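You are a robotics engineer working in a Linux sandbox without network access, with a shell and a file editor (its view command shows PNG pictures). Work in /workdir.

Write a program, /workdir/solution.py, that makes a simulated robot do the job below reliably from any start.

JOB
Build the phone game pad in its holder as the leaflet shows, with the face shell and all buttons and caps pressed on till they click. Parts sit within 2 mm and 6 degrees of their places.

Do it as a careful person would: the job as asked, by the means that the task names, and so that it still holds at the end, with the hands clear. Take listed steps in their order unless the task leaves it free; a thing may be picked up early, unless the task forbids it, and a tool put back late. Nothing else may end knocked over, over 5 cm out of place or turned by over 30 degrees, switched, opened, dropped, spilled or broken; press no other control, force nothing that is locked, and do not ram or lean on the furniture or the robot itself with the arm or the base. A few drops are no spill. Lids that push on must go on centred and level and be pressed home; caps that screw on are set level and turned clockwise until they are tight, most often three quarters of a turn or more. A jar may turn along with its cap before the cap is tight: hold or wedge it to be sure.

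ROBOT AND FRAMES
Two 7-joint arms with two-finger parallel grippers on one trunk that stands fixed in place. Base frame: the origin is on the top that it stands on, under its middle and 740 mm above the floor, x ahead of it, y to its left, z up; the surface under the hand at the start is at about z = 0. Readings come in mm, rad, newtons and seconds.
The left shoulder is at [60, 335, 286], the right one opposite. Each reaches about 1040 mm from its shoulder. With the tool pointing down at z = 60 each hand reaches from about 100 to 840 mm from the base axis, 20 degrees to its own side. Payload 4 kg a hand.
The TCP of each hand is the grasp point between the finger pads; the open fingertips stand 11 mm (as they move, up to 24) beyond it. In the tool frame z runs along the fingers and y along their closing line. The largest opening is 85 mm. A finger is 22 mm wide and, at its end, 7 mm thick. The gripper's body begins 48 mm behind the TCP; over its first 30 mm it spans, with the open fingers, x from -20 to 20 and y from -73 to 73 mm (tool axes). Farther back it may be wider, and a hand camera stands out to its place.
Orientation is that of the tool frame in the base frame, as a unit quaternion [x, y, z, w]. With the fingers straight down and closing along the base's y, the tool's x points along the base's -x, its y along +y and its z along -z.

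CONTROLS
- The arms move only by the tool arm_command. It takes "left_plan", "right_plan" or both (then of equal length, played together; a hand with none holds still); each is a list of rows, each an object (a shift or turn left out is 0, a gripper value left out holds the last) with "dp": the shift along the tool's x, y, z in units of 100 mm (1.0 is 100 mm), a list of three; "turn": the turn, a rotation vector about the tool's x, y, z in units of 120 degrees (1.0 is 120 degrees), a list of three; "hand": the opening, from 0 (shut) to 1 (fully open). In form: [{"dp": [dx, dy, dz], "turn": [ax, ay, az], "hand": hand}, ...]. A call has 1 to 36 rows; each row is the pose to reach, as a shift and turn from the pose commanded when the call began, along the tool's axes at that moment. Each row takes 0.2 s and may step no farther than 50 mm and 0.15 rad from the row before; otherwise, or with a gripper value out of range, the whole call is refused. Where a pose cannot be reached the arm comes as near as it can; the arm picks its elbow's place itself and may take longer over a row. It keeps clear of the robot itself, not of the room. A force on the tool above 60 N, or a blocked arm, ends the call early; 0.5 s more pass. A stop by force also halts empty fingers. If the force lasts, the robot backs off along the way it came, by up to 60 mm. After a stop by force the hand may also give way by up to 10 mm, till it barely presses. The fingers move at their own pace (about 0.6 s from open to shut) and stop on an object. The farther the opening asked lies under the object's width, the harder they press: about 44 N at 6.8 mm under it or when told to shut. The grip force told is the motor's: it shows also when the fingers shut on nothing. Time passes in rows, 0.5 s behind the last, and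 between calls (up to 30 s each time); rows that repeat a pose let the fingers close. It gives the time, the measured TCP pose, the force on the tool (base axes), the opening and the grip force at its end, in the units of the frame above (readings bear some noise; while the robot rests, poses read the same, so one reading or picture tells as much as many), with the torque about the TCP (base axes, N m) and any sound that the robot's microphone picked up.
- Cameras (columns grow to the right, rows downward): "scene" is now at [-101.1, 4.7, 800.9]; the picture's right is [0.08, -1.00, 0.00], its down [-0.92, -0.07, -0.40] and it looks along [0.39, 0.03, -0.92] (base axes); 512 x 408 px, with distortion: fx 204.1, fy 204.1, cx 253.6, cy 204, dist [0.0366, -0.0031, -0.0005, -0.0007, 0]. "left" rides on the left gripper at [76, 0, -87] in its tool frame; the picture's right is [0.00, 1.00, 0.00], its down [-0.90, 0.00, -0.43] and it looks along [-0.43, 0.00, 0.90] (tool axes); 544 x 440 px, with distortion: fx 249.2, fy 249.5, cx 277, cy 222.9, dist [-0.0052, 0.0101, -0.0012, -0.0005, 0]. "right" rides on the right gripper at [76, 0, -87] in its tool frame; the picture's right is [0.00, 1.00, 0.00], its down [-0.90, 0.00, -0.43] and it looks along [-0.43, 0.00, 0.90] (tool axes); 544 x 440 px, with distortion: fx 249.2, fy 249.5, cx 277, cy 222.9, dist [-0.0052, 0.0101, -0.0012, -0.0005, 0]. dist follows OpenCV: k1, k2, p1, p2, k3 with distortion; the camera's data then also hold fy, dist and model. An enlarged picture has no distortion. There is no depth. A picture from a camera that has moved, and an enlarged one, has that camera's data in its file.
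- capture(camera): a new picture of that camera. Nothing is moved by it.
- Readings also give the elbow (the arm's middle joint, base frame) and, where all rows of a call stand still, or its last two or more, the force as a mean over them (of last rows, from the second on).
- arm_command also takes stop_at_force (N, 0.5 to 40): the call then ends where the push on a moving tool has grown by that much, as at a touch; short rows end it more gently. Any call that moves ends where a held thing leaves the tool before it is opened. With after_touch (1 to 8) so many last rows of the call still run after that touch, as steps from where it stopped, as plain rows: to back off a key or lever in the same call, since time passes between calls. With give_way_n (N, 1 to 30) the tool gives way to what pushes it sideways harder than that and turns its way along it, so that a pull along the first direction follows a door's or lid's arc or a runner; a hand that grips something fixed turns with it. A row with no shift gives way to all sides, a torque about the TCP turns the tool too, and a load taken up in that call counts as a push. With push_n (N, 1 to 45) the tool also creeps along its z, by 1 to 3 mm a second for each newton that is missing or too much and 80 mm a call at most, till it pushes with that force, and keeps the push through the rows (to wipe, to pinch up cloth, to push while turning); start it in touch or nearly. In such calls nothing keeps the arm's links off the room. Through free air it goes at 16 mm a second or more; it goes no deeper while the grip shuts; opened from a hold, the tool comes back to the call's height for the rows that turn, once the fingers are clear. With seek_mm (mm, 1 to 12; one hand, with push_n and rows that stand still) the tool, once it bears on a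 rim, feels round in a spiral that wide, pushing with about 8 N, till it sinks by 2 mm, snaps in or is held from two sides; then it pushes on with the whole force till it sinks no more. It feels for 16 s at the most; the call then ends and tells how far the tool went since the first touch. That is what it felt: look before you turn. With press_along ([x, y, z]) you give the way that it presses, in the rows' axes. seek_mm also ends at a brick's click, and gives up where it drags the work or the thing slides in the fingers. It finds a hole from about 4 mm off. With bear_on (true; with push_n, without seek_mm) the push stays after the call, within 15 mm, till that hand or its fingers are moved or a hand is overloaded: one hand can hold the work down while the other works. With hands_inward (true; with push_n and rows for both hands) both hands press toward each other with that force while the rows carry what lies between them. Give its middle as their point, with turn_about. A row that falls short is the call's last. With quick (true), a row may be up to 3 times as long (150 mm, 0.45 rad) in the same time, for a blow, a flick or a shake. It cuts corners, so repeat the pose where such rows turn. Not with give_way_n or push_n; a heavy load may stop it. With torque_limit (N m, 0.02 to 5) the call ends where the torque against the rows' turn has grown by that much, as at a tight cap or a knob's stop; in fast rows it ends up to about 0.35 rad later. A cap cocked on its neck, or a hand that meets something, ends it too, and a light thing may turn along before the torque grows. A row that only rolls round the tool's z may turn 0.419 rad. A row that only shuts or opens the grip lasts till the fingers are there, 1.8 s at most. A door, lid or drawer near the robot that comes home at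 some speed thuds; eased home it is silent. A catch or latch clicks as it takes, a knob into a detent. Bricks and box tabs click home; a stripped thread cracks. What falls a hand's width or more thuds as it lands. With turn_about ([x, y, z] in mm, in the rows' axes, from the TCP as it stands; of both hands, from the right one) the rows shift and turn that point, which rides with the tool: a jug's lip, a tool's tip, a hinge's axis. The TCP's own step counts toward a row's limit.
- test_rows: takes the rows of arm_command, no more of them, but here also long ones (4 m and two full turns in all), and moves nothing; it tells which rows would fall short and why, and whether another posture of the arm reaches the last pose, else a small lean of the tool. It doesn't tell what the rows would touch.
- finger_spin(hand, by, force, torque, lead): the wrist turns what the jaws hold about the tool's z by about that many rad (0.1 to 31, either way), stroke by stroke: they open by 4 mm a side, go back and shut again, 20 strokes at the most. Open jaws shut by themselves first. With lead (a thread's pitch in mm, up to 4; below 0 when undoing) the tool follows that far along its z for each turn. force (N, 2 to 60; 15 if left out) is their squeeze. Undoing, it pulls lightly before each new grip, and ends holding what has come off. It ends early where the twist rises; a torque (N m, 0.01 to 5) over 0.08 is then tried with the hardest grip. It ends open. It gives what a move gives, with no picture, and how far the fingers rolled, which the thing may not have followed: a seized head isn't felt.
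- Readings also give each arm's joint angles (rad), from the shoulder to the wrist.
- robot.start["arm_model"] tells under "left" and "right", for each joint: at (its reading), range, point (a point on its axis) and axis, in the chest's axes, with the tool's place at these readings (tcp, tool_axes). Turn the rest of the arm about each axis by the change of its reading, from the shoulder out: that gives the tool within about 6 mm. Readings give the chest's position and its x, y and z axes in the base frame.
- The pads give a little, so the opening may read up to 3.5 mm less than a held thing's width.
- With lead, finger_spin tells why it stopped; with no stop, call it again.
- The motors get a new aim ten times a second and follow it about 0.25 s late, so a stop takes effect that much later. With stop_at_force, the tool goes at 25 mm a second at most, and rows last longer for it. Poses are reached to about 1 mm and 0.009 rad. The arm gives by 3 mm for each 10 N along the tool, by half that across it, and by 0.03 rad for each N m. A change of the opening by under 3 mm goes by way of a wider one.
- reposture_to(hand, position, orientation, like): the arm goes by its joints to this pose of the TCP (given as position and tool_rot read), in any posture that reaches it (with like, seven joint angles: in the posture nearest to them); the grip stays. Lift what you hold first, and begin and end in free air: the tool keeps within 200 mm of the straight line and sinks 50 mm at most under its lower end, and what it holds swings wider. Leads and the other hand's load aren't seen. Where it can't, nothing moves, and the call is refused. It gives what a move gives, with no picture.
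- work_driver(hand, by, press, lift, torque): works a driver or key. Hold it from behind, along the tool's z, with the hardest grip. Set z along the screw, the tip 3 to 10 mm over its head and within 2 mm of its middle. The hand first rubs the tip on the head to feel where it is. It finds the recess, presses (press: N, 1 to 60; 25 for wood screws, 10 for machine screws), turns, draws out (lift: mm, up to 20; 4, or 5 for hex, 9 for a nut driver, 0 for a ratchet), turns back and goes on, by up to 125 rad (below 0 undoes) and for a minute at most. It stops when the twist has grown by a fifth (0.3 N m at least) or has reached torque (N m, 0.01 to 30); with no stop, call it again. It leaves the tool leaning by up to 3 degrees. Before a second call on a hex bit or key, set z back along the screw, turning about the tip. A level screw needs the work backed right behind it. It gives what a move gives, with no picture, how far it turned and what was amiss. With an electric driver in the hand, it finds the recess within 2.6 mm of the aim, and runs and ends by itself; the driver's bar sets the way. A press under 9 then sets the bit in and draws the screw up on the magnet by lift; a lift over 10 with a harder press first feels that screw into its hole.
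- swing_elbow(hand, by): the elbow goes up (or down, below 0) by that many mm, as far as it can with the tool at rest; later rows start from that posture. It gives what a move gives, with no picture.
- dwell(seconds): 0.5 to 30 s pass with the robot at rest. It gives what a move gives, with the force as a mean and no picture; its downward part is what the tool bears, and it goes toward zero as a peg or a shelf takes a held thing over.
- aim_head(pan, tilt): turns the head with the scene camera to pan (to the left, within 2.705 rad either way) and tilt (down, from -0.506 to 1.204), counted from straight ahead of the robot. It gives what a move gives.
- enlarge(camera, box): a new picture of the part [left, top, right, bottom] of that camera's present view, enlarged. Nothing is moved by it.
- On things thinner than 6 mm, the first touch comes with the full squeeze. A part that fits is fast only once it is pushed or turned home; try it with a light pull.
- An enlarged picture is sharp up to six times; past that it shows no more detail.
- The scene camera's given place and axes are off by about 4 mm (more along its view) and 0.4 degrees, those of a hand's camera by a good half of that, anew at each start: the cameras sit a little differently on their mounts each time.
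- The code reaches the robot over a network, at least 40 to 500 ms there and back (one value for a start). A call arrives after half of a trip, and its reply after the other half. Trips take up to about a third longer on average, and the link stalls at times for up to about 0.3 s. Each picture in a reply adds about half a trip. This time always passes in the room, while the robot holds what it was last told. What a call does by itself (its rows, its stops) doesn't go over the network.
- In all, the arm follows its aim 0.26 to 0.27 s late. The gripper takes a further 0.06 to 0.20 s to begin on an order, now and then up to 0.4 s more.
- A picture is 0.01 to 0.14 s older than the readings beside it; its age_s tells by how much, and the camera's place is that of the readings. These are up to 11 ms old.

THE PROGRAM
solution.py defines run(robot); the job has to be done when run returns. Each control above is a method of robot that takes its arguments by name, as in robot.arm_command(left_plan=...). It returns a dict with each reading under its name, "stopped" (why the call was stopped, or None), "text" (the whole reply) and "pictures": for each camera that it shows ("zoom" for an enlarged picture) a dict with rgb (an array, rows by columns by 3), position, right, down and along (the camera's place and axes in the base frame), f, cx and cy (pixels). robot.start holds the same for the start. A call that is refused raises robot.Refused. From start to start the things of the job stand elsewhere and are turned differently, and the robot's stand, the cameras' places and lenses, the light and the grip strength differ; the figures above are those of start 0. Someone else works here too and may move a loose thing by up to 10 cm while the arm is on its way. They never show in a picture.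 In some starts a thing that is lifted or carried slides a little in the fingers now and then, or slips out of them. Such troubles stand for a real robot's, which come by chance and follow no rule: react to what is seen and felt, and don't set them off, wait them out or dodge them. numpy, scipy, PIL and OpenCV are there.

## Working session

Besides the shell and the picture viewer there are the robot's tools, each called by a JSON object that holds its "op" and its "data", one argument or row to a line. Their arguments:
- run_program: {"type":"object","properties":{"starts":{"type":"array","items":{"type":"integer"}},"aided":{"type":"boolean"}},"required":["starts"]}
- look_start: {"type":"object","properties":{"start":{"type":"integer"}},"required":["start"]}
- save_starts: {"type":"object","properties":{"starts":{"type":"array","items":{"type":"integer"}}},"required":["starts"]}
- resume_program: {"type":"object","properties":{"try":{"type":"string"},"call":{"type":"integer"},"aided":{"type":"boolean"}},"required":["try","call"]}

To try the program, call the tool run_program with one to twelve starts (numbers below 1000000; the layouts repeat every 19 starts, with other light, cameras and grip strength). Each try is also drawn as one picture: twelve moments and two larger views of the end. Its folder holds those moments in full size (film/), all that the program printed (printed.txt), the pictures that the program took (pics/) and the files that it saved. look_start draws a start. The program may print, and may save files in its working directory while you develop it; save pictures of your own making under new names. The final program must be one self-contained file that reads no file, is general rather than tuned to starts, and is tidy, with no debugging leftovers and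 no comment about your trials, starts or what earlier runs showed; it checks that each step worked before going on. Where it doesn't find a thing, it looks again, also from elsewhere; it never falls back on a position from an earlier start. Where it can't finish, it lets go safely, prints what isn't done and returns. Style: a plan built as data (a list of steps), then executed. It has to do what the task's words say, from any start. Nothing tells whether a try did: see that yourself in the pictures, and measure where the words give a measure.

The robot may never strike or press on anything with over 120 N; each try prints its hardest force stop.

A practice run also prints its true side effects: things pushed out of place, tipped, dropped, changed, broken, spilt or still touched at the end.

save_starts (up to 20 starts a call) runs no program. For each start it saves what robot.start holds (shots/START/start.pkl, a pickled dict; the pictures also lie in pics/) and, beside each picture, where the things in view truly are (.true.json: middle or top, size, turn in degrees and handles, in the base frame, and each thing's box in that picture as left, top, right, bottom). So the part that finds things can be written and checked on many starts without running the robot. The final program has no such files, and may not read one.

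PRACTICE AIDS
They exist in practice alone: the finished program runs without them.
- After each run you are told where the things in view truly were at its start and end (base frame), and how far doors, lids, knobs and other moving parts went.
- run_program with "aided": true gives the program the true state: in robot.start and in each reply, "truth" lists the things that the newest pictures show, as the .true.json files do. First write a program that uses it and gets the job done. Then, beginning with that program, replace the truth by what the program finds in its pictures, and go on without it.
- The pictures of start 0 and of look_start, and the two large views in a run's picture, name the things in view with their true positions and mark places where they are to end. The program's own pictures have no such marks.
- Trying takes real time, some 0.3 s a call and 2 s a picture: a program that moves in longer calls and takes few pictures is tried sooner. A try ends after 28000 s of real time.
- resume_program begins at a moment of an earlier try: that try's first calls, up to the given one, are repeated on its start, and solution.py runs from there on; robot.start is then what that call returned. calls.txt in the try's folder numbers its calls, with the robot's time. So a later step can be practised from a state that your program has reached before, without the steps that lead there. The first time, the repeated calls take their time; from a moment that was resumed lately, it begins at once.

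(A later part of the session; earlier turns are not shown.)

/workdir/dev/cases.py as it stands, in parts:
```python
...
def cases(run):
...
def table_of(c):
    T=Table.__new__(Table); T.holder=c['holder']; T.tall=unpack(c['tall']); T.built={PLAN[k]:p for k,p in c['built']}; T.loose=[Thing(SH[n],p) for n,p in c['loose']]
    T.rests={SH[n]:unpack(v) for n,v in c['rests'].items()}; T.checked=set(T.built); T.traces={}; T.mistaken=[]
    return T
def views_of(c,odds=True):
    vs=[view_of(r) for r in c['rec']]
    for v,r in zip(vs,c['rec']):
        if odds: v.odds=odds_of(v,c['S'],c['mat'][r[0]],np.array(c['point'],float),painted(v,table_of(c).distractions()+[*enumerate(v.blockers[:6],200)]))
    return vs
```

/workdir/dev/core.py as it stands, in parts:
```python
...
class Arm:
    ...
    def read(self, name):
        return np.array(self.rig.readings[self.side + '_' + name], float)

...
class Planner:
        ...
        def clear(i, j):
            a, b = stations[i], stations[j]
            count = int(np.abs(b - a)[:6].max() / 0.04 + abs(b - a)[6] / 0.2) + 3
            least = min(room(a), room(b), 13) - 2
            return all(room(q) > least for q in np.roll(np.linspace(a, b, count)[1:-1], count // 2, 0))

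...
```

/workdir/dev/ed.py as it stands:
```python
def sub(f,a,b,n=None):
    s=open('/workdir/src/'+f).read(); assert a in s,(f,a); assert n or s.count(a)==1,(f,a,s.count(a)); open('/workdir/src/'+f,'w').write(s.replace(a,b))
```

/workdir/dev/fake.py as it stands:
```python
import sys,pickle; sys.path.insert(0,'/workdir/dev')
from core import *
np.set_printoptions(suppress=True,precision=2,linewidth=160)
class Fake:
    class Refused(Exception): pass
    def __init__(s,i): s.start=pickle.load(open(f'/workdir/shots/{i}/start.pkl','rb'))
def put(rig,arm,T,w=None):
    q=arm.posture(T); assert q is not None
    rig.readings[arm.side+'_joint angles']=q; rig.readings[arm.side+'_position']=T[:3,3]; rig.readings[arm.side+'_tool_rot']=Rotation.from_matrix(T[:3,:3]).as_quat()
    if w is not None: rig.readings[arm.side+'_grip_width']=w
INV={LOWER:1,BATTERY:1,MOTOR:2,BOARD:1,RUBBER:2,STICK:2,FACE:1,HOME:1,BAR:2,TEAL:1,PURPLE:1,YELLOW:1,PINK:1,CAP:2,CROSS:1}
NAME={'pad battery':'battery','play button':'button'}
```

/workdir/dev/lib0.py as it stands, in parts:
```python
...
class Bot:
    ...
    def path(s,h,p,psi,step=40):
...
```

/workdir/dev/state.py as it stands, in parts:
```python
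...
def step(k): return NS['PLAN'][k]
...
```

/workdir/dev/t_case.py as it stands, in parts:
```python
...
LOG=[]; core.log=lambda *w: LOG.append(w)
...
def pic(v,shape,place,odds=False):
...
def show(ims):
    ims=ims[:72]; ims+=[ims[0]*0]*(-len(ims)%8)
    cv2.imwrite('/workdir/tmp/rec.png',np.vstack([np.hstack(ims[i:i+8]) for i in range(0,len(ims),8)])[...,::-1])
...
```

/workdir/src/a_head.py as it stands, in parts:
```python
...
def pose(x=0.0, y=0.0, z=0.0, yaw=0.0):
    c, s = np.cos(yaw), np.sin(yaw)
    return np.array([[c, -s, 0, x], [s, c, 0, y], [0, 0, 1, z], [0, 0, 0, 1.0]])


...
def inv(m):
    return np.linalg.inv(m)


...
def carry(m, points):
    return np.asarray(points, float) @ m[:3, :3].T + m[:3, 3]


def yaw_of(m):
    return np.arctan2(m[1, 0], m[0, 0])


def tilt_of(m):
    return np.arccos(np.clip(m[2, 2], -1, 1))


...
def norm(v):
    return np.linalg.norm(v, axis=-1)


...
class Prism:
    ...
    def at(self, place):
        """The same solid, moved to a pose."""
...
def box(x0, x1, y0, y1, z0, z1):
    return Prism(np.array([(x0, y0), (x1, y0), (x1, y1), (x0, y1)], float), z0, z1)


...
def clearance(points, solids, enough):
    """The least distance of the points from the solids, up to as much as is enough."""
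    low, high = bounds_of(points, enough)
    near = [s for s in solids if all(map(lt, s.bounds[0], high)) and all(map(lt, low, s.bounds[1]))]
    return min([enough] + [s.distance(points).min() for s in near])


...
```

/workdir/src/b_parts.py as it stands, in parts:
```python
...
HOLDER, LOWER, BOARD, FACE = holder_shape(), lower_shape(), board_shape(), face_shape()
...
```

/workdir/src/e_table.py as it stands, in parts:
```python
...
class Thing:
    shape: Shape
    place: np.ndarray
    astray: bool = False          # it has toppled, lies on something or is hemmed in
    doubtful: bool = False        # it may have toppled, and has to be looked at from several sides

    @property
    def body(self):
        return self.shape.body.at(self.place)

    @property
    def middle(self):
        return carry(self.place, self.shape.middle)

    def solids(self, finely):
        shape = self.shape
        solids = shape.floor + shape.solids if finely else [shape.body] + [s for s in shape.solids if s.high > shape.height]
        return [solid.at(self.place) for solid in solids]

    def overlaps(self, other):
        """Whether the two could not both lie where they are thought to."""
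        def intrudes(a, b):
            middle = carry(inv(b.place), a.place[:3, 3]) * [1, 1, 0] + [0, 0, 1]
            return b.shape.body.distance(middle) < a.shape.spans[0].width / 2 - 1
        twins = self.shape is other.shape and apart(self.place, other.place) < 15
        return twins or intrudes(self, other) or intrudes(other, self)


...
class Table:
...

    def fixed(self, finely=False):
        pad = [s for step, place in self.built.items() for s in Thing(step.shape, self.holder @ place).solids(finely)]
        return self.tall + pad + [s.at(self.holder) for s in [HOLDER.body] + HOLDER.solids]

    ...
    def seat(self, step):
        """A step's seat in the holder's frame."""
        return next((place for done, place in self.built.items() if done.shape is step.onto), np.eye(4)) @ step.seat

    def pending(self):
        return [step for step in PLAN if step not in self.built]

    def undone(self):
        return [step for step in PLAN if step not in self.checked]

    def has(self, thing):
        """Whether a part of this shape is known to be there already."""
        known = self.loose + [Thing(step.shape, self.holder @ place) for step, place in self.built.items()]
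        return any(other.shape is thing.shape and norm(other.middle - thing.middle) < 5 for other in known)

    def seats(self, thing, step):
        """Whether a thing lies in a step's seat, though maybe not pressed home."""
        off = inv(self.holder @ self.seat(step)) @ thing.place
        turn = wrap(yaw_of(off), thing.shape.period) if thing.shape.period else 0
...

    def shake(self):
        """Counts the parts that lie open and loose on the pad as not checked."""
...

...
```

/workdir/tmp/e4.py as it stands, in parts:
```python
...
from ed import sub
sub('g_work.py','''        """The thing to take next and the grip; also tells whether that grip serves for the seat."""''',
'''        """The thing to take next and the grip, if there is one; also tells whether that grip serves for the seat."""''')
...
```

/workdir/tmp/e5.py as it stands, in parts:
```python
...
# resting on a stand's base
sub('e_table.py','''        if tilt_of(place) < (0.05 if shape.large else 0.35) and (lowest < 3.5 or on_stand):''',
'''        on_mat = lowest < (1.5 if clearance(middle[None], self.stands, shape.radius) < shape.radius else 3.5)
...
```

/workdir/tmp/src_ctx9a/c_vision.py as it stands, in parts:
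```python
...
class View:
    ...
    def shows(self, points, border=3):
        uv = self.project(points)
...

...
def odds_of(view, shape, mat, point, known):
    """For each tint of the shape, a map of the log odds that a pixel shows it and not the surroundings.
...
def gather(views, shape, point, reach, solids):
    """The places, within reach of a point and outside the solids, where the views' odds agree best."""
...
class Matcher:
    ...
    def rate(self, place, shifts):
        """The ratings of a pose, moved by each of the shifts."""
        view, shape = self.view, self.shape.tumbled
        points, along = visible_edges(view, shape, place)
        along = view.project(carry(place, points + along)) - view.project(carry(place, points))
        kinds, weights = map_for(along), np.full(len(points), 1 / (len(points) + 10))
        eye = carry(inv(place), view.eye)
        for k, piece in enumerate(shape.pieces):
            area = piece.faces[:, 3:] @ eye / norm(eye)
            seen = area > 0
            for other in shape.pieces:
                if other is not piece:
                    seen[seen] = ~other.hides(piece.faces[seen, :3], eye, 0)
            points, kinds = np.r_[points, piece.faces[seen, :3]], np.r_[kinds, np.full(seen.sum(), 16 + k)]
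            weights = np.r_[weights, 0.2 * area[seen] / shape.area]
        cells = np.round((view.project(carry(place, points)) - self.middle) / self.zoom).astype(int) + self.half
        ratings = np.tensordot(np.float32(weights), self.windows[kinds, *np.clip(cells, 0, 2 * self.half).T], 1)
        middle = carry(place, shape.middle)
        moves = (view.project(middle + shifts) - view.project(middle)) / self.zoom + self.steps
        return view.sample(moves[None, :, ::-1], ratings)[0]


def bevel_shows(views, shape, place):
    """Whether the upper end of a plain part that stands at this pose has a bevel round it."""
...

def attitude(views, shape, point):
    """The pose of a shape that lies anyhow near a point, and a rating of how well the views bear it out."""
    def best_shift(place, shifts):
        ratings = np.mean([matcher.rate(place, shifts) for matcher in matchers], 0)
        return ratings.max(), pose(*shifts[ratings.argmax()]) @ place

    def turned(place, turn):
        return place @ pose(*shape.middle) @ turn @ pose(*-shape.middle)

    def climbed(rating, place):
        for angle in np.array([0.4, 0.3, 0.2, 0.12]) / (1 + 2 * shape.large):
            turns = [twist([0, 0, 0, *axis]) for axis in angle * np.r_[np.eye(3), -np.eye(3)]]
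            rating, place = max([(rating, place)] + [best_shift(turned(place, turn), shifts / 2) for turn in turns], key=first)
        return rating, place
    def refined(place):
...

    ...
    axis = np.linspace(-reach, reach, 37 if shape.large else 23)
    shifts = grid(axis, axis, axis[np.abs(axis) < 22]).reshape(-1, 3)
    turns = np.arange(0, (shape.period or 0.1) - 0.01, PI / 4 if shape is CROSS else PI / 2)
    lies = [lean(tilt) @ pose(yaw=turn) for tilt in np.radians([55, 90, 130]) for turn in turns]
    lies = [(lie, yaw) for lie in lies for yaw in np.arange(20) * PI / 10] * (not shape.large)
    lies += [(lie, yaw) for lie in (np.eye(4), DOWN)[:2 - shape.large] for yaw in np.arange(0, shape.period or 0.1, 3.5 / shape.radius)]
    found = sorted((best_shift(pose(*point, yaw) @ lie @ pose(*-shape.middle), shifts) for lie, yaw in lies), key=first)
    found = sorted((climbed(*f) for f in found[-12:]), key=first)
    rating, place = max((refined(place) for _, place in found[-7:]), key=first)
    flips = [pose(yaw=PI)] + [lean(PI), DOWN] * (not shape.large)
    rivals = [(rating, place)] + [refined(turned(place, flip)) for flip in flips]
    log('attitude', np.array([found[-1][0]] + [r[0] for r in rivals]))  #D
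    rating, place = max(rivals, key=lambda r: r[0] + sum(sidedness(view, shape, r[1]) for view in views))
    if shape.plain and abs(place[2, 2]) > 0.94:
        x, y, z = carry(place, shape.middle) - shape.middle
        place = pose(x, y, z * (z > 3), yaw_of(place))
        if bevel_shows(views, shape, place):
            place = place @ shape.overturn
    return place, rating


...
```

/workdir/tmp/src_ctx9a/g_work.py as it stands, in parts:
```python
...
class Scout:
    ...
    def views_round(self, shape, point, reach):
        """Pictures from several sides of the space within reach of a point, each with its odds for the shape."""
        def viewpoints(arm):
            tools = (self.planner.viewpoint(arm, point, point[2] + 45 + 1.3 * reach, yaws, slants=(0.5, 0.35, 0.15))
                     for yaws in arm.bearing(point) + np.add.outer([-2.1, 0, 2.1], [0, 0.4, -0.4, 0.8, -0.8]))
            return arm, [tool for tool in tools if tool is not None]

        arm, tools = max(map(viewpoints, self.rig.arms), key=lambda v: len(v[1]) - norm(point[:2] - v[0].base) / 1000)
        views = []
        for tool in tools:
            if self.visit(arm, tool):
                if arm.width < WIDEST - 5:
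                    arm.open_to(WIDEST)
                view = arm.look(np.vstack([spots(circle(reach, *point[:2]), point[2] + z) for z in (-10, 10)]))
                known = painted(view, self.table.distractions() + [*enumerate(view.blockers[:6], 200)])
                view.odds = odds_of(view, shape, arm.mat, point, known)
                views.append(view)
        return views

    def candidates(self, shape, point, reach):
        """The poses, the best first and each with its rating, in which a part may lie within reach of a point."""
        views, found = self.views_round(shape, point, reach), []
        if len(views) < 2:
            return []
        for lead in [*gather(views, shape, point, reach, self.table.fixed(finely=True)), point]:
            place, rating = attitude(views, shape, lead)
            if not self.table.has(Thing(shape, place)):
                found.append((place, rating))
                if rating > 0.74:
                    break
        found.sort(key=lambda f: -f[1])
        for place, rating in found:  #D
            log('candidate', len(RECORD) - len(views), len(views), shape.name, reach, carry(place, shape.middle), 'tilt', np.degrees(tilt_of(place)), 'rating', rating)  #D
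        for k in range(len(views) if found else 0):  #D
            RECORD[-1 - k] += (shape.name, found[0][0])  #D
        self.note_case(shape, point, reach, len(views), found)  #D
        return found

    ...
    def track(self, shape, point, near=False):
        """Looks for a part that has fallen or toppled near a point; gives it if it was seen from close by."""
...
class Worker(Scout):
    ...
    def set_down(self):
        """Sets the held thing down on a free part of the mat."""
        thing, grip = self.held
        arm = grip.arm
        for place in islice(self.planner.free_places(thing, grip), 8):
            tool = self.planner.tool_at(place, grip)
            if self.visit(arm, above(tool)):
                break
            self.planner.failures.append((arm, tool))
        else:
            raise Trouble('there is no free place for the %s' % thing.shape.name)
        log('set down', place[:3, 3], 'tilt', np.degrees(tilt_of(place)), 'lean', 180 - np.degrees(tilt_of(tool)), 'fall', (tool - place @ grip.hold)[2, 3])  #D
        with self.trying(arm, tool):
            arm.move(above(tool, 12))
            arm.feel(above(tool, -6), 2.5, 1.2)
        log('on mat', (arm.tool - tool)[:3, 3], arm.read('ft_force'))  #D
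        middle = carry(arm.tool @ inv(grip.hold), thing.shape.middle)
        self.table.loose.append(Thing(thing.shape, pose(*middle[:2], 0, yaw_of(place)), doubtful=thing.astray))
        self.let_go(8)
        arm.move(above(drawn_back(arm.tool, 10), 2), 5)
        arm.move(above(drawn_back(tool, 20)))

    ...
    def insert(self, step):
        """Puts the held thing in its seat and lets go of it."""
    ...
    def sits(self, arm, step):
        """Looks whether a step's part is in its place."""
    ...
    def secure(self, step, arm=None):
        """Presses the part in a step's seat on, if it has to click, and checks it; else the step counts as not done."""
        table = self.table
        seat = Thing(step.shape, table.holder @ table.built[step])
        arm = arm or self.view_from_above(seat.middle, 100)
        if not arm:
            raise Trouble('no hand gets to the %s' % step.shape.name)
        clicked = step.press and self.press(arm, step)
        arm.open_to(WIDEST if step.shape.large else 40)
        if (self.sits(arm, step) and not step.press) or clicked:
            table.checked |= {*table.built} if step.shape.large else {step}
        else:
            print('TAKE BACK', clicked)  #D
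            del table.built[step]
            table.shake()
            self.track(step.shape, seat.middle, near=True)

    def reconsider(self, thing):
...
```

```bash
cd /workdir && cat dev/cases.py dev/t_case.py dev/t_stray.py | cut -c1-240; cat tmp/exp_slip.py
```

```text
"""cases from runs >= 022 (cases.pkl + record.pkl)"""
import os; os.environ['OMP_NUM_THREADS']=os.environ['OPENBLAS_NUM_THREADS']='1'
import sys,pickle,glob,time; sys.path.insert(0,'/workdir/dev')
from rec import *
import core
from t_case import unpack,pic,show,N,LOG
def cases(run):
    out=[]
    for f in sorted(glob.glob(f'/workdir/runs/{run}*/cases.pkl')):
        R=pickle.load(open(f.replace('cases','record'),'rb'))
        for k,c in enumerate(pickle.load(open(f,'rb'))):
            c['id']=f.split('/')[-2].split('start')[1]+':%d'%c['first']; c['rec']=R[c['first']:c['first']+c['n']]; c['S']=SH[c['shape']]
            name='play button' if c['S'] in (TEAL,PURPLE,YELLOW,PINK) else c['shape']
            p=carry(c['found'][0][0],c['S'].middle) if c['found'] else c['point']
            tr=sorted([t for t in c['truth'] or [] if name in t['name']],key=lambda t:norm(t['centre']-p))
            c['true']=(np.array(tr[0]['centre']),tr[0].get('tilt')) if tr and norm(tr[0]['centre']-p)<14 else None
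            out.append(c)
    return out
def table_of(c):
    T=Table.__new__(Table); T.holder=c['holder']; T.tall=unpack(c['tall']); T.built={PLAN[k]:p for k,p in c['built']}; T.loose=[Thing(SH[n],p) for n,p in c['loose']]
    T.rests={SH[n]:unpack(v) for n,v in c['rests'].items()}; T.checked=set(T.built); T.traces={}; T.mistaken=[]
    return T
def views_of(c,odds=True):
    vs=[view_of(r) for r in c['rec']]
    for v,r in zip(vs,c['rec']):
        if odds: v.odds=odds_of(v,c['S'],c['mat'][r[0]],np.array(c['point'],float),painted(v,table_of(c).distractions()+[*enumerate(v.blockers[:6],200)]))
    return vs
"""t_case.py RUNPREFIX [-w] [idx..] : offline examine of saved cases; sheet in tmp/rec.png"""
import os; os.environ['OMP_NUM_THREADS']=os.environ['OPENBLAS_NUM_THREADS']='1'
import sys,pickle,glob,time; sys.path.insert(0,'/workdir/dev')
from rec import *
import core
cv2.setNumThreads(1)
LOG=[]; core.log=lambda *w: LOG.append(w)
def unpack(ds):
    out=[]
    for d in ds:
        p=Prism.__new__(Prism); vars(p).update(d); out.append(p)
    return out
def cases(run):
    out=[]
    for f in sorted(glob.glob(f'/workdir/data/cases/{run}*.pkl')):
        for k,c in enumerate(pickle.load(open(f,'rb'))): c['id']=f.split('/')[-1][:-4]+':%d'%k; out.append(c)
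    return out
def table_of(c):
    T=Table.__new__(Table); T.holder=c['holder']; T.tall=MAST+[box(900,910,0,1,0,1)]; T.built={PLAN[k]:p for k,p in c['built']}; T.loose=[Thing(SH[n],p) for n,p in c['loose']]
    T.rests={}; T.note_stands()
    for d in c['stands']:
        k=d['corners']; mid=k.mean(0); yaw=np.arctan2(*(k[1]-k[0])[1::-1]); big=norm(k[1]-k[0])>125
        if big: T.rests[BOARD]=[s.at(pose(*mid[:2],11,yaw)) for s in [box(-65,65,-25,25,-11,-8)]+[box(x-3,x+3,-23,23,-8,0) for x in (-36,36)]]
        else: T.rests[RUBBER]=[s.at(pose(*mid[:2],0,yaw)) for s in [box(-56,56,-18,18,0,3)]+[box(-53,53,y-3,y+3,3,11) for y in (-10,10)]]
    return T
def views_of(c,odds=True):
    shape=SH[c['shape']]; vs=[]
    for d in c['views']:
        cam=d['camera']; v=View({'rgb':cv2.imdecode(d['rgb'],1),'right':cam[:3,0],'down':cam[:3,1],'along':cam[:3,2],'position':cam[:3,3],'f':d['f'],'cx':d['centre'][0],'cy':d['centre'][1]})
        old='blockers' in d
        v.blockers=unpack(d['blockers']) if old else [s.at(d['tool']) for s in hand_model(round(d['width'])).solids]
        if odds:
            known=painted(v,([*enumerate(unpack(c['dis']),1)] if old else table_of(c).distractions())+[*enumerate(v.blockers[:4 if old else 6],200)])
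            v.odds=odds_of(v,shape,c['mat'],np.array(c['point'],float),known)
        vs.append(v)
    return vs
N=170
def pic(v,shape,place,odds=False):
    im=(255*(v.rgb/255.)**0.75).astype(np.uint8)
    if odds: im=np.repeat(np.uint8((np.max(list(v.odds.values()),0)+2)*63)[...,None],3,2)
    if place is None: return cv2.resize(im,(N,N),interpolation=cv2.INTER_AREA)
    c=v.project(carry(place,shape.middle)); r=int(v.scale(place[:3,3])*(shape.size*1.1+2))
    im=cv2.resize(cv2.getRectSubPix(im,(2*r,2*r),tuple(map(float,c))),(N,N),interpolation=cv2.INTER_AREA)
    f=lambda p:np.int32(((v.project(carry(place,p))-c+r)*N/2/r-0.5)*16)
    if not odds:
        for u in f(visible_edges(v,shape.tumbled,place)[0]): cv2.circle(im,tuple(u),6,(255,255,255),-1,cv2.LINE_AA,4)
        a,b=f([[0,0,shape.height],[0,0,shape.height+4]]); cv2.line(im,tuple(a),tuple(b),(0,255,255),1,cv2.LINE_AA,4)
    return im
def work(c):
    shape=SH[c['shape']]; t=time.time(); vs=views_of(c); LOG.clear()
    ps=gather(vs,shape,c['point'],c['reach'],unpack(c['fixed']) if 'fixed' in c else table_of(c).fixed(True)); t1=time.time()
    place,m=max((attitude(vs,shape,p) for p in ps),key=lambda f:f[1],default=(None,0))
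    tr=c['truth'][0][1:] if c['truth'] else None
    if tr and len(tr)==2: tr=(tr[0],0,tr[1])
    out=[c['id'],shape.name[:8],len(vs),'R%d'%c['reach'],LOG[0][1]]
    if place is not None:
        mid=carry(place,shape.middle); tilt=np.degrees(tilt_of(place))
        out+=['m %.2f'%m,'tilt %.0f'%tilt,'low %.1f'%carry(place,shape.points)[:,2].min(),*[np.round(l[1],2) for l in LOG[1:]]]
        if tr: out+=['| err %.1f'%norm(mid-tr[0]),'true',tr[2],'BAD' if norm(mid-tr[0])>3 or abs(tilt-tr[2])>15 else '']
    else: out+=['NONE',tr]
    print(*out,'t %.0f+%.0f'%(t1-t,time.time()-t1),flush=True)
    if not vs: return [np.zeros((N,N,3),np.uint8)]*4
    return [pic(v,shape,place) for v in (vs*3)[:3]]+[pic(vs[0],shape,place,True)]
def show(ims):
    ims=ims[:72]; ims+=[ims[0]*0]*(-len(ims)%8)
    cv2.imwrite('/workdir/tmp/rec.png',np.vstack([np.hstack(ims[i:i+8]) for i in range(0,len(ims),8)])[...,::-1])
if __name__=='__main__':
    C=cases(sys.argv[1]); ids=[a for a in sys.argv[2:] if a[0]!='-']
    C=[c for c in C if (any(c['id'].endswith(i) for i in ids) if ids else (c['reach']>100)==('-w' in sys.argv))]
    from multiprocessing import Pool
    show(sum(Pool(2).map(work,C,1),[]))
from t_dry import *
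rng=np.random.default_rng(0)
for i in map(int,sys.argv[1:]):
    for shape,turn,tilt in ((TEAL,0,90),(BAR,PI/2,90),(CAP,0,63),(CAP,0,90),(CAP,0,180),(CROSS,PI/4,55),(CROSS,0,180),(STICK,0,90),(MOTOR,0,90),(HOME,PI/2,180),(HOME,PI/2,90),(BATTERY,0,180),(RUBBER,0,180),(RUBBER,0,90),(FACE,0,8),(BOARD,PI
        W=make(i,False); T=W.table; t=next(t for t in T.loose if t.shape is shape); T.loose.remove(t)
        T.rests.pop(shape,0)
        P=pose(*t.place[:2,3],0,yaw_of(t.place) if shape.large else rng.uniform(0,6.28))@pose(yaw=-turn)@lean(np.radians(tilt))@pose(yaw=turn)
        t=T.thing_at(shape,pose(z=-carry(P,shape.points)[:,2].min())@P); T.loose.append(t); t0=time.time()
        out=[]; core.log=lambda *w: out.append(w) if w[0] in('set down','stray grip') else 0
        try: W.rescue(t)
        except Trouble as e: out.append(('FAIL',e))
        print(i,shape.name[:8],tilt,*[np.round(x,0) if isinstance(x,(float,np.ndarray)) else x for w in out for x in w],'cpu %.1f'%(time.time()-t0),'sim %d'%W.clock[0])


def experiment(w, first):
    """Lets go of some parts on purpose, so that the recovery can be tried."""
    import os
    n = int(os.getcwd().split('start')[-1])
    rng = np.random.default_rng(n)
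    chosen = set(range(n % 4, 20, 4))
    pick, candidates = Worker.pick, Scout.candidates
    def dropping(self, thing, grip):
        pick(self, thing, grip)
        step = self.table.pending()[0]
        k = PLAN.index(step)
        if k not in chosen or thing.shape is not step.shape:
            return
        chosen.remove(k)
        grip = self.held[1]; arm = grip.arm
        phase = rng.choice(['lift', 'mid', 'seat'], p=[0.35, 0.35, 0.3])
        seat = drawn_back(arm.holder @ self.table.seat(step) @ grip.hold, CARRY)
        target = {'lift': arm.tool, 'mid': between(arm.tool, seat, rng.uniform(0.3, 0.8)), 'seat': pose(*rng.uniform(-15, 15, 2)) @ seat}[phase]
        a = rng.uniform(0, 6.28); amount = 0.1 if thing.shape.large else 0.4
        try:
            self.travel(arm, target @ twist([0, 0, 0, amount * np.cos(a), amount * np.sin(a), 0]))
        except Refusal:
            phase = 'lift*'
        print('=== DROP', k, thing.shape.name, phase, self.rig.readings['clock'])
        arm.open_to(grip.width + 14)
        raise Slip('dropped on purpose')
    def with_truth(self, shape, point, reach):
        found = candidates(self, shape, point, reach)
        arm = max(self.rig.arms, key=lambda a: np.abs(a.joints - a.parked).max())
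        name = 'play button' if shape in (TEAL, PURPLE, YELLOW, PINK) else shape.name
        truth = [t for t in self.rig.readings.get('truth', []) if name in t['name']]
        if found and truth:
            t = min(truth, key=lambda t: norm(np.array(t['centre']) - carry(found[0][0], shape.middle)))
            log('   truth', t['centre'], 'tilt', t.get('tilt'))
        return found
    Worker.pick, Scout.candidates = dropping, with_truth
```

```bash
cd /workdir && cat dev/t_dry.py dev/t_flow.py dev/brief.py | cut -c1-240; ls runs | tail -30 | tr '\n' ' '; df -h /workdir | tail -1
```

```text
from fake import *
import core,time
SH={s.name:s for s in INV}
def make(i,verbose=False):
    mat,tall,holder,stands,loose,unseen=pickle.load(open(f'data/world{i}.pkl','rb'))
    W=Worker(Rig(Fake(i))); T=Table.__new__(Table); T.mat,T.tall,T.holder,T.rests,T.unseen=mat,tall,holder,{},unseen; T.built={};T.mistaken=[];T.traces={};T.checked=set()
    T.loose=[Thing(SH[n],P) for n,P in loose]; T.note_stands(); W.table=T; W.planner=Planner(W.rig,T); rig=W.rig; W.clock=clock=[0]
    def swing(a,q,t):
        clock[0]+=np.abs(q-a.joints).max()/.4+1; rig.readings[a.side+'_joint angles']=q; setp(a,t)
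    def setp(a,t): a.aim=t; rig.readings[a.side+'_position']=t[:3,3]; rig.readings[a.side+'_tool_rot']=Rotation.from_matrix(t[:3,:3]).as_quat()
    def send(a,poses,width=None,**k):
        clock[0]+=.2*len(poses)+.7; q=a.posture(poses[-1]); 
        if q is not None: rig.readings[a.side+'_joint angles']=q
        setp(a,poses[-1])
        if width is not None: rig.readings[a.side+'_grip_width']=width+(7 if W.held is None and getattr(W,'closing',0) else 0)
    Arm.swing=swing; Arm.send=send; W.inspect=lambda a,t:True; W.slid=lambda:0; W.sits=lambda a,s:True; W.press=lambda a,s:True
    op=W.pick
    def pick(t,g):
        W.closing=1; op(t,g); W.closing=0
    W.pick=pick
    core.log=(lambda *w:print(*w) if w[0] in('grip','set down','stray grip') else 0) if verbose else (lambda *w:None)
    for a in rig.arms: a.holder=holder
    for a in rig.arms:
        a.parked=W.planner.waiting_posture(a); swing(a,a.parked,a.forward(a.parked)[0])
    return W
def dry(i,verbose=False):
    W=make(i,verbose); T=W.table; ev=[]; ch=W.choose
    def choose(th,step):
        t,g,d=ch(th,step); tilt=g and np.degrees(np.arccos(-g.hold[2,2]))
        if not g: ev.append("NOGRIP"); return t,g,d
        ev.append(g.arm.side[0].upper()+('' if d else '*%s(t%d)'%(t.shape.name[:5],tilt))+('' if g.opening-g.width>9 else '!')); return t,g,d
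    W.choose=choose; t0=time.time()
    while T.pending():
        st=T.pending()[0]
        try: W.advance()
        except Trouble as e: ev.append('[FAIL %s: %s]'%(st.shape.name,e)); W.held=None; T.built[st]=T.seat(st); T.checked.add(st)
    print(i,'sim %d s cpu %d s'%(W.clock[0],time.time()-t0),' '.join(ev),flush=True)
if __name__=='__main__':
    v='-v' in sys.argv
    for i in [int(a) for a in sys.argv[1:] if a!='-v']: dry(i,v)
"""fuzzes the work loop with a made-up world, to catch plain errors and loops"""
import os; os.environ['OMP_NUM_THREADS']=os.environ['OPENBLAS_NUM_THREADS']='1'
import sys; sys.path.insert(0,'/workdir/dev')
from t_dry import *
import traceback
def fuzz(i):
    rng=np.random.default_rng(i); W=make(i%19); T=W.table; ev=[]; t0=time.time()
    d=pickle.load(open(f'data/survey{i%19}.pkl','rb'))
    W.head_pictures=lambda:(ev.append('S'),d['tiles'])[1]
    W.checkpoint=lambda s,t: ev.append('|%d'%PLAN.index(s)) if not t[s] else 0
    core.print=lambda *a: ev.append('[%s]'%' '.join(map(str,a))[:60])
    core.RECORD+=[()]*5
    def look(a,pts):
        v=View(d['hand'][0]); return v
    Arm.look=look
    fallen={}
    def views_round(shape,point,reach): return []
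    def candidates(shape,point,reach):
        Scout.views_round.__wrapped__ if 0 else 0
        arm=W.view_from_above(np.array(point,float),100); ev.append('c%d'%reach)
        if arm is None or rng.random()<0.25: return []
        p=np.array(point,float)+np.r_[rng.normal(0,reach/8,2),0]
        tilt=rng.choice([0,0,90,180]) if not shape.large else rng.choice([0,5])
        P=pose(*p[:2],0,rng.uniform(0,6.28))@lean(np.radians(tilt))
        if shape.large and norm(p[:2]-T.holder[:2,3])<150: P=T.holder@pose(3,3,25)@lean(0.06)
        else:
            z=0
            if clearance(np.array([[*p[:2],5]]),[HOLDER.body.at(T.holder)],20)<15: z=12+(27 if any(s.shape is FACE for s in T.built) else 19 if T.built else 6)
            P=pose(z=z-carry(P,shape.points)[:,2].min())@P
        if rng.random()<0.2 and T.pending() and T.pending()[0].shape is shape: P=T.holder@T.seat(T.pending()[0])
        return [(P,0.7)]
    W.candidates=candidates
    W.sits=lambda a,s: rng.random()>0.07
    W.press=lambda a,s: rng.random()>0.07
    W.inspect=lambda a,t: rng.random()>0.04
    W.slid=lambda: 3*(rng.random()<0.07)
    drive=W.drive
    def drv(arm,target):
        drive(arm,target)
        if W.held and W.held[1].arm is arm and rng.random()<0.15: raise Slip('slip')
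    W.drive=drv
    def survey():
        ev.append('S'); return Overhead([View(p) for p in d['tiles']],MAST)
    if i%2: W.survey=survey
    try:
        try: W.work()
        except (Trouble,Overdue) as e: ev.append('STOP %s'%e)
        W.finish()
    except Exception: ev.append('CRASH '+traceback.format_exc()[-900:])
    s=' '.join(ev); s=re.sub(r'(.{8,90}?)\1{2,}',r'(\1)..',s)
    return '%d sim %d cpu %d %s'%(i,W.clock[0],time.time()-t0,s[-1100:])
if __name__=='__main__':
    from multiprocessing import Pool
    for r in Pool(2).imap(fuzz,map(int,sys.argv[1:])): print(r,flush=True)
"""brief.py RUN [from-pattern] [n]: condensed log"""
import sys,re,glob
for f in sorted(glob.glob(f'/workdir/runs/{sys.argv[1]}*/printed.txt')):
    L=[l.rstrip() for l in open(f) if not l.startswith('....')]
    out=[];last=None;n=0
    for l in L:
        if l.startswith('---'): s=l.split(); t='|%s@%d'%(s[1],float(s[-3]))
        elif l.startswith('==='): t='DROP-'+l.split()[-2]
        elif l.startswith('TROUBLE'): t='' if 'purpose' in l else '['+l[8:45]+']'
        elif l.startswith('  stray grip'): t='R'
        elif l.startswith('  survey'): t='S'
        elif l.startswith('  explore'): t='x'
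        elif l.startswith(('TAKE','STOPPED','CRASH','DONE')): t=l[:32]
        else: continue
        if t==last: n+=1; continue
        if last: out.append(last+('*%d'%n if n>1 else ''))
        last,n=t,1
    out.append(last or '')
    s=re.sub(r'(\|\d+@\d+ )+(\|\d+@\d+)',r'\2',' '.join(out)); s=re.sub(r'(.{8,90}?)\1{2,}',r'(\1)..',s)
    print(f.split('/')[3][4:],s[:int(sys.argv[2]) if len(sys.argv)>2 else 700])
019_start27 019_start36 019_start40 019_start43 019_start44 019_start45 019_start50 019_start51 019_start53 019_start58 019_start66 019_start73 020_start0 020_start22 020_start44 020_start58 021_start0 021_start23 022_start200 022_start201 022_start202 022_start203 022_start204 022_start205 022_start206 022_start207 022_start208 022_start209 022_start210 022_start211 /dev/vda        252G  6.2G   76G   8% /
```

```bash
cd /workdir && cp -r src tmp/src_ctx10a && cat > tmp/e6.py <<'EOF'
import sys; sys.path.insert(0,'/workdir/dev')
from ed import sub
sub('c_vision.py','''def attitude(views, shape, point):
    """The pose of a shape that lies anyhow near a point, and a rating of how well the views bear it out."""
    def best_shift(place, shifts):
        ratings = np.mean([matcher.rate(place, shifts) for matcher in matchers], 0)
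        return ratings.max(), pose(*shifts[ratings.argmax()]) @ place
''','''def attitude(views, shape, point, ground):
    """The pose of a shape that lies anyhow near a point, on the ground's solids, and a rating of how well the views bear it out."""
    def best_shift(place, shifts):
        ratings = np.mean([matcher.rate(place, shifts) for matcher in matchers], 0)
        place = pose(*shifts[ratings.argmax()]) @ place
        return ratings.max() + 0.1 * (clearance(carry(place, shape.points), ground, 0) + 2).clip(max=0), place
''')
EOF
python3 - <<'EOF'
import re
s=open('/workdir/tmp/e6.py').read().replace("0.1 * (clearance(carry(place, shape.points), ground, 0) + 2).clip(max=0)","0.1 * min(0, clearance(carry(place, shape.points), ground, 0) + 2)")
open('/workdir/tmp/e6.py','w').write(s)
EOF
cat >> tmp/e6.py <<'EOF'
sub('g_work.py','attitude(views, shape, lead)','attitude(views, shape, lead, self.table.ground)')
sub('e_table.py','''    def fixed(self, finely=False):''','''    @property
    def ground(self):
        return [box(-2000, 2000, -2000, 2000, -100, 0), HOLDER.body.at(self.holder)]

    def fixed(self, finely=False):''')
EOF
python3 tmp/e6.py && ./build.sh && cat > dev/t_c22.py <<'EOF'
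"""t_c22.py RUN [ids | -all]: re-run attitude on saved cases (runs >= 022)"""
import sys; sys.path.insert(0,'/workdir/dev')
from cases import *
cv2.setNumThreads(1)
def work(c):
    shape=c['S']; t=time.time(); vs=views_of(c); LOG.clear(); T=table_of(c)
    if hasattr(T,'cover'):
        for v in vs: v.blockers=v.blockers+T.cover
    found=[]
    for lead in [*gather(vs,shape,c['point'],c['reach'],T.fixed(True)),c['point']]:
        place,m=attitude(vs,shape,lead,T.ground)
        if not T.has(Thing(shape,place)):
            found.append((place,m))
            if m>0.74: break
    if not found: print(c['id'],'none'); return []
    place,m=max(found,key=lambda f:f[1]); mid=carry(place,shape.middle); tilt=np.degrees(tilt_of(place))
    old=c['found'][0] if c['found'] else None
    print(c['id'],shape.name[:8],'R%d'%c['reach'],'m %.2f tilt %.0f low %.1f'%(m,tilt,carry(place,shape.points)[:,2].min()),
      '| old m %.2f tilt %.0f'%(old[1],np.degrees(tilt_of(old[0]))) if old else '', '| true err %.1f tilt %s'%(norm(mid-c['true'][0]),c['true'][1]) if c['true'] else '', 't %.0f'%(time.time()-t),flush=True)
    return [pic(v,shape,place) for v in (vs*3)[:3]]+[pic(vs[0],shape,place,True)]
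if __name__=='__main__':
    C=cases(sys.argv[1]); ids=sys.argv[2:]
    if ids==['-l']:
        for c in C:
            f=c['found'][0] if c['found'] else None
            print(c['id'],c['shape'][:8],'R%d'%c['reach'],'m %.2f tilt %.0f z %.0f'%(f[1],np.degrees(tilt_of(f[0])),carry(f[0],c['S'].middle)[2]) if f else '-', 'true %s z %s'%(c['true'][1],c['true'][0][2]) if c['true'] else '')
        sys.exit()
    C=[c for c in C if c['id'] in ids or '-all' in ids and c['reach']<100]
    from multiprocessing import Pool
    show(sum(Pool(2).map(work,C,1),[]))
EOF
python3 dev/t_c22.py 022 -l | grep -E '^20[23]|^210' | cut -c1-80 | head -90
```

```text
202:13 lower sh R84 m 0.94 tilt 1 z 5 true 0 z 9.0
202:24 rumble m R125 m 0.82 tilt 1 z 5 true 0 z 5.0
202:27 rumble m R27 m 0.79 tilt 1 z 5 true 0 z 5.0
202:43 contact  R125 m 0.91 tilt 179 z 5 true 0 z 6.0
202:46 contact  R30 m 0.93 tilt 1 z 5 true 0 z 6.0
202:63 home but R125 m 0.94 tilt 92 z 5 true 90 z 5.0
202:66 home but R20 m 0.96 tilt 91 z 5 true 90 z 5.0
202:69 home but R20 m 0.89 tilt 85 z 4 true 90 z 4.0
202:72 home but R20 m 0.96 tilt 89 z 4 true 90 z 4.0
202:75 home but R125 m 0.97 tilt 90 z 4 true 90 z 4.0
202:78 home but R20 m 0.98 tilt 89 z 4 true 90 z 4.0
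202:81 home but R20 m 0.95 tilt 91 z 4 true 90 z 4.0
202:84 home but R20 m 0.97 tilt 0 z 5 true 0 z 6.0
202:100 teal but R125 m 0.96 tilt 90 z 5 
202:103 teal but R19 m 0.94 tilt 89 z 5 
202:106 teal but R19 m 0.90 tilt 0 z 6 
202:120 directio R125 m 0.73 tilt 58 z 9 true 58 z 8.0
202:123 directio R27 m 0.76 tilt 58 z 8 true 58 z 8.0
202:126 directio R27 m 0.79 tilt 1 z 8 true 0 z 7.0
202:133 thumb ca R125 m 1.02 tilt 2 z -0 true 180 z 7.0
202:136 thumb ca R23 m 0.93 tilt 1 z -1 true 180 z 7.0
202:140 thumb ca R23 m 0.92 tilt 1 z -1 true 180 z 7.0
202:144 thumb ca R23 m 0.96 tilt 1 z -0 true 180 z 7.0
202:148 thumb ca R23 m 0.98 tilt 1 z -0 true 180 z 7.0
202:152 thumb ca R23 m 0.96 tilt 1 z -0 true 180 z 7.0
202:156 thumb ca R23 m 0.97 tilt 1 z -0 true 180 z 7.0
202:160 thumb ca R23 m 0.93 tilt 1 z -0 true 180 z 7.0
202:164 thumb ca R23 m 0.96 tilt 2 z -1 true 180 z 7.0
202:168 thumb ca R23 m 0.97 tilt 1 z -1 true 180 z 7.0
202:172 thumb ca R23 m 0.99 tilt 1 z -0 true 180 z 7.0
202:176 thumb ca R23 m 0.98 tilt 1 z -0 true 180 z 7.0
202:180 thumb ca R23 m 0.94 tilt 1 z -0 true 180 z 7.0
202:184 thumb ca R23 m 0.99 tilt 1 z -0 true 180 z 7.0
202:188 thumb ca R23 m 0.89 tilt 0 z -1 true 180 z 7.0
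202:192 thumb ca R23 m 0.94 tilt 1 z -0 true 180 z 7.0
202:196 thumb ca R23 m 0.98 tilt 1 z -0 true 180 z 7.0
202:200 thumb ca R23 m 0.98 tilt 1 z -0 true 180 z 7.0
203:16 battery R38 m 0.87 tilt 0 z 5 true 0 z 4.0
203:27 rumble m R125 m 0.75 tilt 22 z 25 true 22 z 25.0
203:30 rumble m R27 m 0.66 tilt 22 z 26 true 22 z 25.0
203:33 rumble m R27 m 0.67 tilt 25 z 25 true 22 z 25.0
203:36 rumble m R27 m 0.69 tilt 18 z 27 true 18 z 26.0
203:41 rumble m R27 m 0.69 tilt 0 z 5 true 0 z 5.0
203:57 stick mo R125 m 0.82 tilt 3 z 8 true 0 z 8.0
203:60 stick mo R24 m 0.58 tilt 2 z 8 true 0 z 8.0
203:78 shoulder R125 m 1.03 tilt 0 z 6 true 0 z 6.0
203:81 shoulder R25 m 0.98 tilt 0 z 6 true 0 z 6.0
203:97 pink but R125 m 0.96 tilt 180 z 6 
203:100 pink but R19 m 0.93 tilt 0 z 6 
203:106 pink but R19 m 0.71 tilt 58 z 40 
203:109 pink but R19 m 0.69 tilt 51 z 41 
203:112 pink but R19 m 0.70 tilt 50 z 40 
203:115 pink but R19 m 0.70 tilt 61 z 40 
203:118 pink but R19 m 0.69 tilt 50 z 41 
203:121 pink but R19 m 0.70 tilt 49 z 41 
203:124 pink but R19 m 0.70 tilt 55 z 40 
203:127 pink but R19 m 0.71 tilt 59 z 40 
203:130 pink but R19 m 0.71 tilt 55 z 40 
203:133 pink but R19 m 0.70 tilt 48 z 40 
203:136 pink but R19 m 0.71 tilt 56 z 40 
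203:139 pink but R19 m 0.70 tilt 57 z 40 
203:142 pink but R19 m 0.71 tilt 46 z 41 
203:145 pink but R19 m 0.72 tilt 55 z 40 
203:148 pink but R19 m 0.69 tilt 47 z 41 
203:151 pink but R19 m 0.70 tilt 50 z 40 
210:21 rumble m R125 m 0.74 tilt 6 z 18 true 0 z 19.0
210:24 rumble m R27 m 0.66 tilt 2 z 19 true 0 z 19.0
210:27 rumble m R27 m 0.64 tilt 3 z 19 true 0 z 19.0
210:30 rumble m R27 m 0.63 tilt 2 z 19 true 0 z 19.0
210:33 rumble m R27 m 0.64 tilt 2 z 19 true 0 z 19.0
210:36 rumble m R27 m 0.65 tilt 2 z 19 true 0 z 19.0
210:39 rumble m R27 m 0.66 tilt 0 z 19 true 0 z 19.0
210:42 rumble m R27 m 0.64 tilt 1 z 19 true 0 z 19.0
210:45 rumble m R27 m 0.66 tilt 3 z 19 true 0 z 19.0
210:48 rumble m R27 m 0.64 tilt 1 z 19 true 0 z 19.0
210:51 rumble m R27 m 0.63 tilt 2 z 18 true 0 z 19.0
210:54 rumble m R27 m 0.68 tilt 2 z 19 true 0 z 19.0
210:57 rumble m R27 m 0.63 tilt 2 z 19 true 0 z 19.0
210:60 rumble m R27 m 0.64 tilt 3 z 19 true 0 z 19.0
210:63 rumble m R27 m 0.67 tilt 2 z 19 true 0 z 19.0
210:66 rumble m R27 m 0.63 tilt 2 z 19 true 0 z 19.0
210:69 rumble m R27 m 0.66 tilt 3 z 19 true 0 z 19.0
210:72 rumble m R27 m 0.66 tilt 2 z 19 true 0 z 19.0
```

```bash
cd /workdir && cat > tmp/e7.py <<'EOF'
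import sys; sys.path.insert(0,'/workdir/dev')
from ed import sub
sub('e_table.py','''    def fixed(self, finely=False):''','''    @property
    def cover(self):
        """The face shell, once it is on; it hides what lies in its holes."""
        return [FACE.body.at(self.holder @ place @ pose(z=-1)) for step, place in self.built.items() if step.shape is FACE]

    def fixed(self, finely=False):''')
sub('c_vision.py','''            seen = area > 0
''','''            seen = (area > 0) & view.shows(carry(place, piece.faces[:, :3]))
''')
sub('g_work.py','''                view.odds = odds_of(view, shape, arm.mat, point, known)
''','''                view.odds = odds_of(view, shape, arm.mat, point, known)
                view.blockers += self.table.cover
''')
EOF
python3 tmp/e7.py && ./build.sh && time python3 dev/t_c22.py 022 202:136 202:196 202:200 203:106 203:109 203:112 203:100 203:97 2>&1 | tail -12
```

```text
202:136 thumb ca R23 m 0.84 tilt 179 low 0.4 | old m 0.93 tilt 1 | true err 1.1 tilt 180 t 6
202:196 thumb ca R23 m 0.88 tilt 179 low 0.6 | old m 0.98 tilt 1 | true err 1.2 tilt 180 t 6
202:200 thumb ca R23 m 0.86 tilt 180 low 0.8 | old m 0.98 tilt 1 | true err 1.3 tilt 180 t 5
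203:97 pink but R125 m 0.95 tilt 180 low 0.0 | old m 0.96 tilt 180  t 7
203:100 pink but R19 m 0.92 tilt 0 low 0.0 | old m 0.93 tilt 0  t 3
203:109 pink but R19 m 0.80 tilt 180 low 32.5 | old m 0.69 tilt 51  t 3
203:106 pink but R19 m 0.77 tilt 180 low 31.4 | old m 0.71 tilt 58  t 7
203:112 pink but R19 m 0.70 tilt 60 low 34.0 | old m 0.70 tilt 50  t 7
real	0m24.937s
user	0m43.330s
sys	0m0.920s
```

View /workdir/tmp/rec.png

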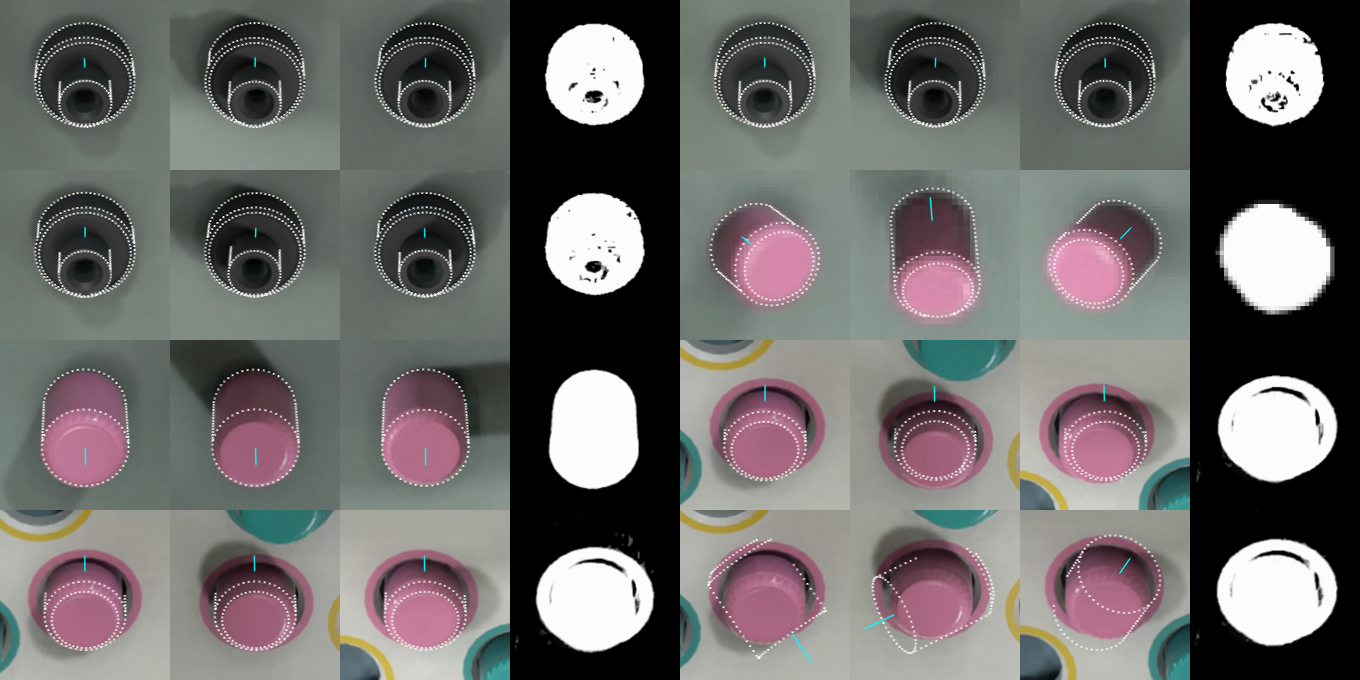

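```bash
cd /workdir && cat > tmp/e8.py <<'EOF'
import sys; sys.path.insert(0,'/workdir/dev')
from ed import sub
sub('c_vision.py','''def attitude(views, shape, point, ground):
    """The pose of a shape that lies anyhow near a point, on the ground's solids, and a rating of how well the views bear it out."""
''','''def attitude(views, shape, point, ground, seats):
    """The pose of a shape that lies anyhow near a point, and a rating of how well the views bear it out.

    It cannot reach into the solids of the ground, and it may well stand in one of the seats.
    """
''')
sub('c_vision.py','''    rating, place = max((refined(place) for _, place in found[-7:]), key=first)
''','''    guesses = [place for _, place in found[-7:]] + [seat for seat in seats if norm(carry(seat, shape.middle) - point) < 9]
    rating, place = max(map(refined, guesses), key=first)
''')
sub('c_vision.py','''        if bevel_shows(views, shape, place):
''','''        if shape.period and bevel_shows(views, shape, place):
''')
sub('e_table.py','''    def undone(self):''','''    def open_seats(self):
        """The poses of the seats in the face shell that are still open, once it is on."""
        return [self.holder @ self.seat(step) for step in self.pending() if self.cover]

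    def undone(self):''')
sub('g_work.py','attitude(views, shape, lead, self.table.ground)','attitude(views, shape, lead, self.table.ground, self.table.open_seats())')
# set_down remembers which end is up
sub('g_work.py','''        middle = carry(arm.tool @ inv(grip.hold), thing.shape.middle)
        self.table.loose.append(Thing(thing.shape, pose(*middle[:2], 0, yaw_of(place)), doubtful=thing.astray))
''','''        place = pose(*(arm.tool - tool)[:2, 3]) @ place
        self.table.loose.append(Thing(thing.shape, place, astray=tilt_of(place) > 0.6, doubtful=thing.astray))
''')
sub('g_work.py','''        if (self.sits(arm, step) and not step.press) or clicked:
            table.checked |= {*table.built} if step.shape.large else {step}
        else:
            print('TAKE BACK', clicked)  #D
            del table.built[step]
            table.shake()
            self.track(step.shape, seat.middle, near=True)
''','''        sits = self.sits(arm, step)
        if clicked or (sits and not step.press):
            table.checked |= {*table.built} if step.shape.large else {step}
            return
        print('TAKE BACK', sits)  #D
        del table.built[step]
        table.shake()
        if sits and step.shape.plain:
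            table.loose.append(Thing(step.shape, seat.place @ step.shape.overturn, astray=True))
        else:
            self.track(step.shape, seat.middle, near=True)
''')
sub('g_work.py','''        """Presses the part in a step's seat on, if it has to click, and checks it; else the step counts as not done."""
''','''        """Presses the part in a step's seat on, if it has to click, and checks it; else the step counts as not done.

        A plain part that sits in its place but does not click is upside down.
        """
''')
EOF
python3 tmp/e8.py && ./build.sh && sed -i 's/attitude(vs,shape,lead,T.ground)/attitude(vs,shape,lead,T.ground,T.open_seats())/' dev/t_c22.py && time python3 dev/t_c22.py 022 203:106 203:109 203:112 203:115 203:118 203:121 203:124 203:127 2>&1 | tail -12; grep -n "placed\|press\|TAKE" runs/022_start203/printed.txt | tail -8 | cut -c1-150
```

```text
203:109 pink but R19 m 0.80 tilt 0 low 32.5 | old m 0.69 tilt 51  t 4
203:106 pink but R19 m 0.76 tilt 0 low 31.4 | old m 0.71 tilt 58  t 4
203:112 pink but R19 m 0.77 tilt 0 low 31.7 | old m 0.70 tilt 50  t 4
203:115 pink but R19 m 0.75 tilt 0 low 31.5 | old m 0.70 tilt 61  t 7
203:118 pink but R19 m 0.78 tilt 0 low 31.9 | old m 0.69 tilt 50  t 4
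203:121 pink but R19 m 0.79 tilt 0 low 32.7 | old m 0.70 tilt 49  t 4
203:124 pink but R19 m 0.78 tilt 0 low 31.8 | old m 0.70 tilt 55  t 4
203:127 pink but R19 m 0.75 tilt 0 low 31.3 | old m 0.71 tilt 59  t 4
289:  press 8 [ 0.38 -0.48 -0.4 ] [-0.7  0.1  2.1]
290:  placed 92 [-0.38  0.21  0.  ] 0.82
301:  press 8 [ 0.6   0.09 -0.6 ] [0.  0.6 0.9]
302:  placed 95 [ 0.17 -0.24  0.  ] 0.80
329:  press 8 [0.23 0.22 0.3 ] [-0.4 -1.3  1.4]
330:  press 16 [0.57 0.01 0.1 ] [ 0.2 -0.5  1.7]
331:  placed 105 [ 0.02 -0.32  0.  ] 0.66
332:TAKE BACK False
real	0m19.172s
user	0m33.386s
sys	0m0.311s
```

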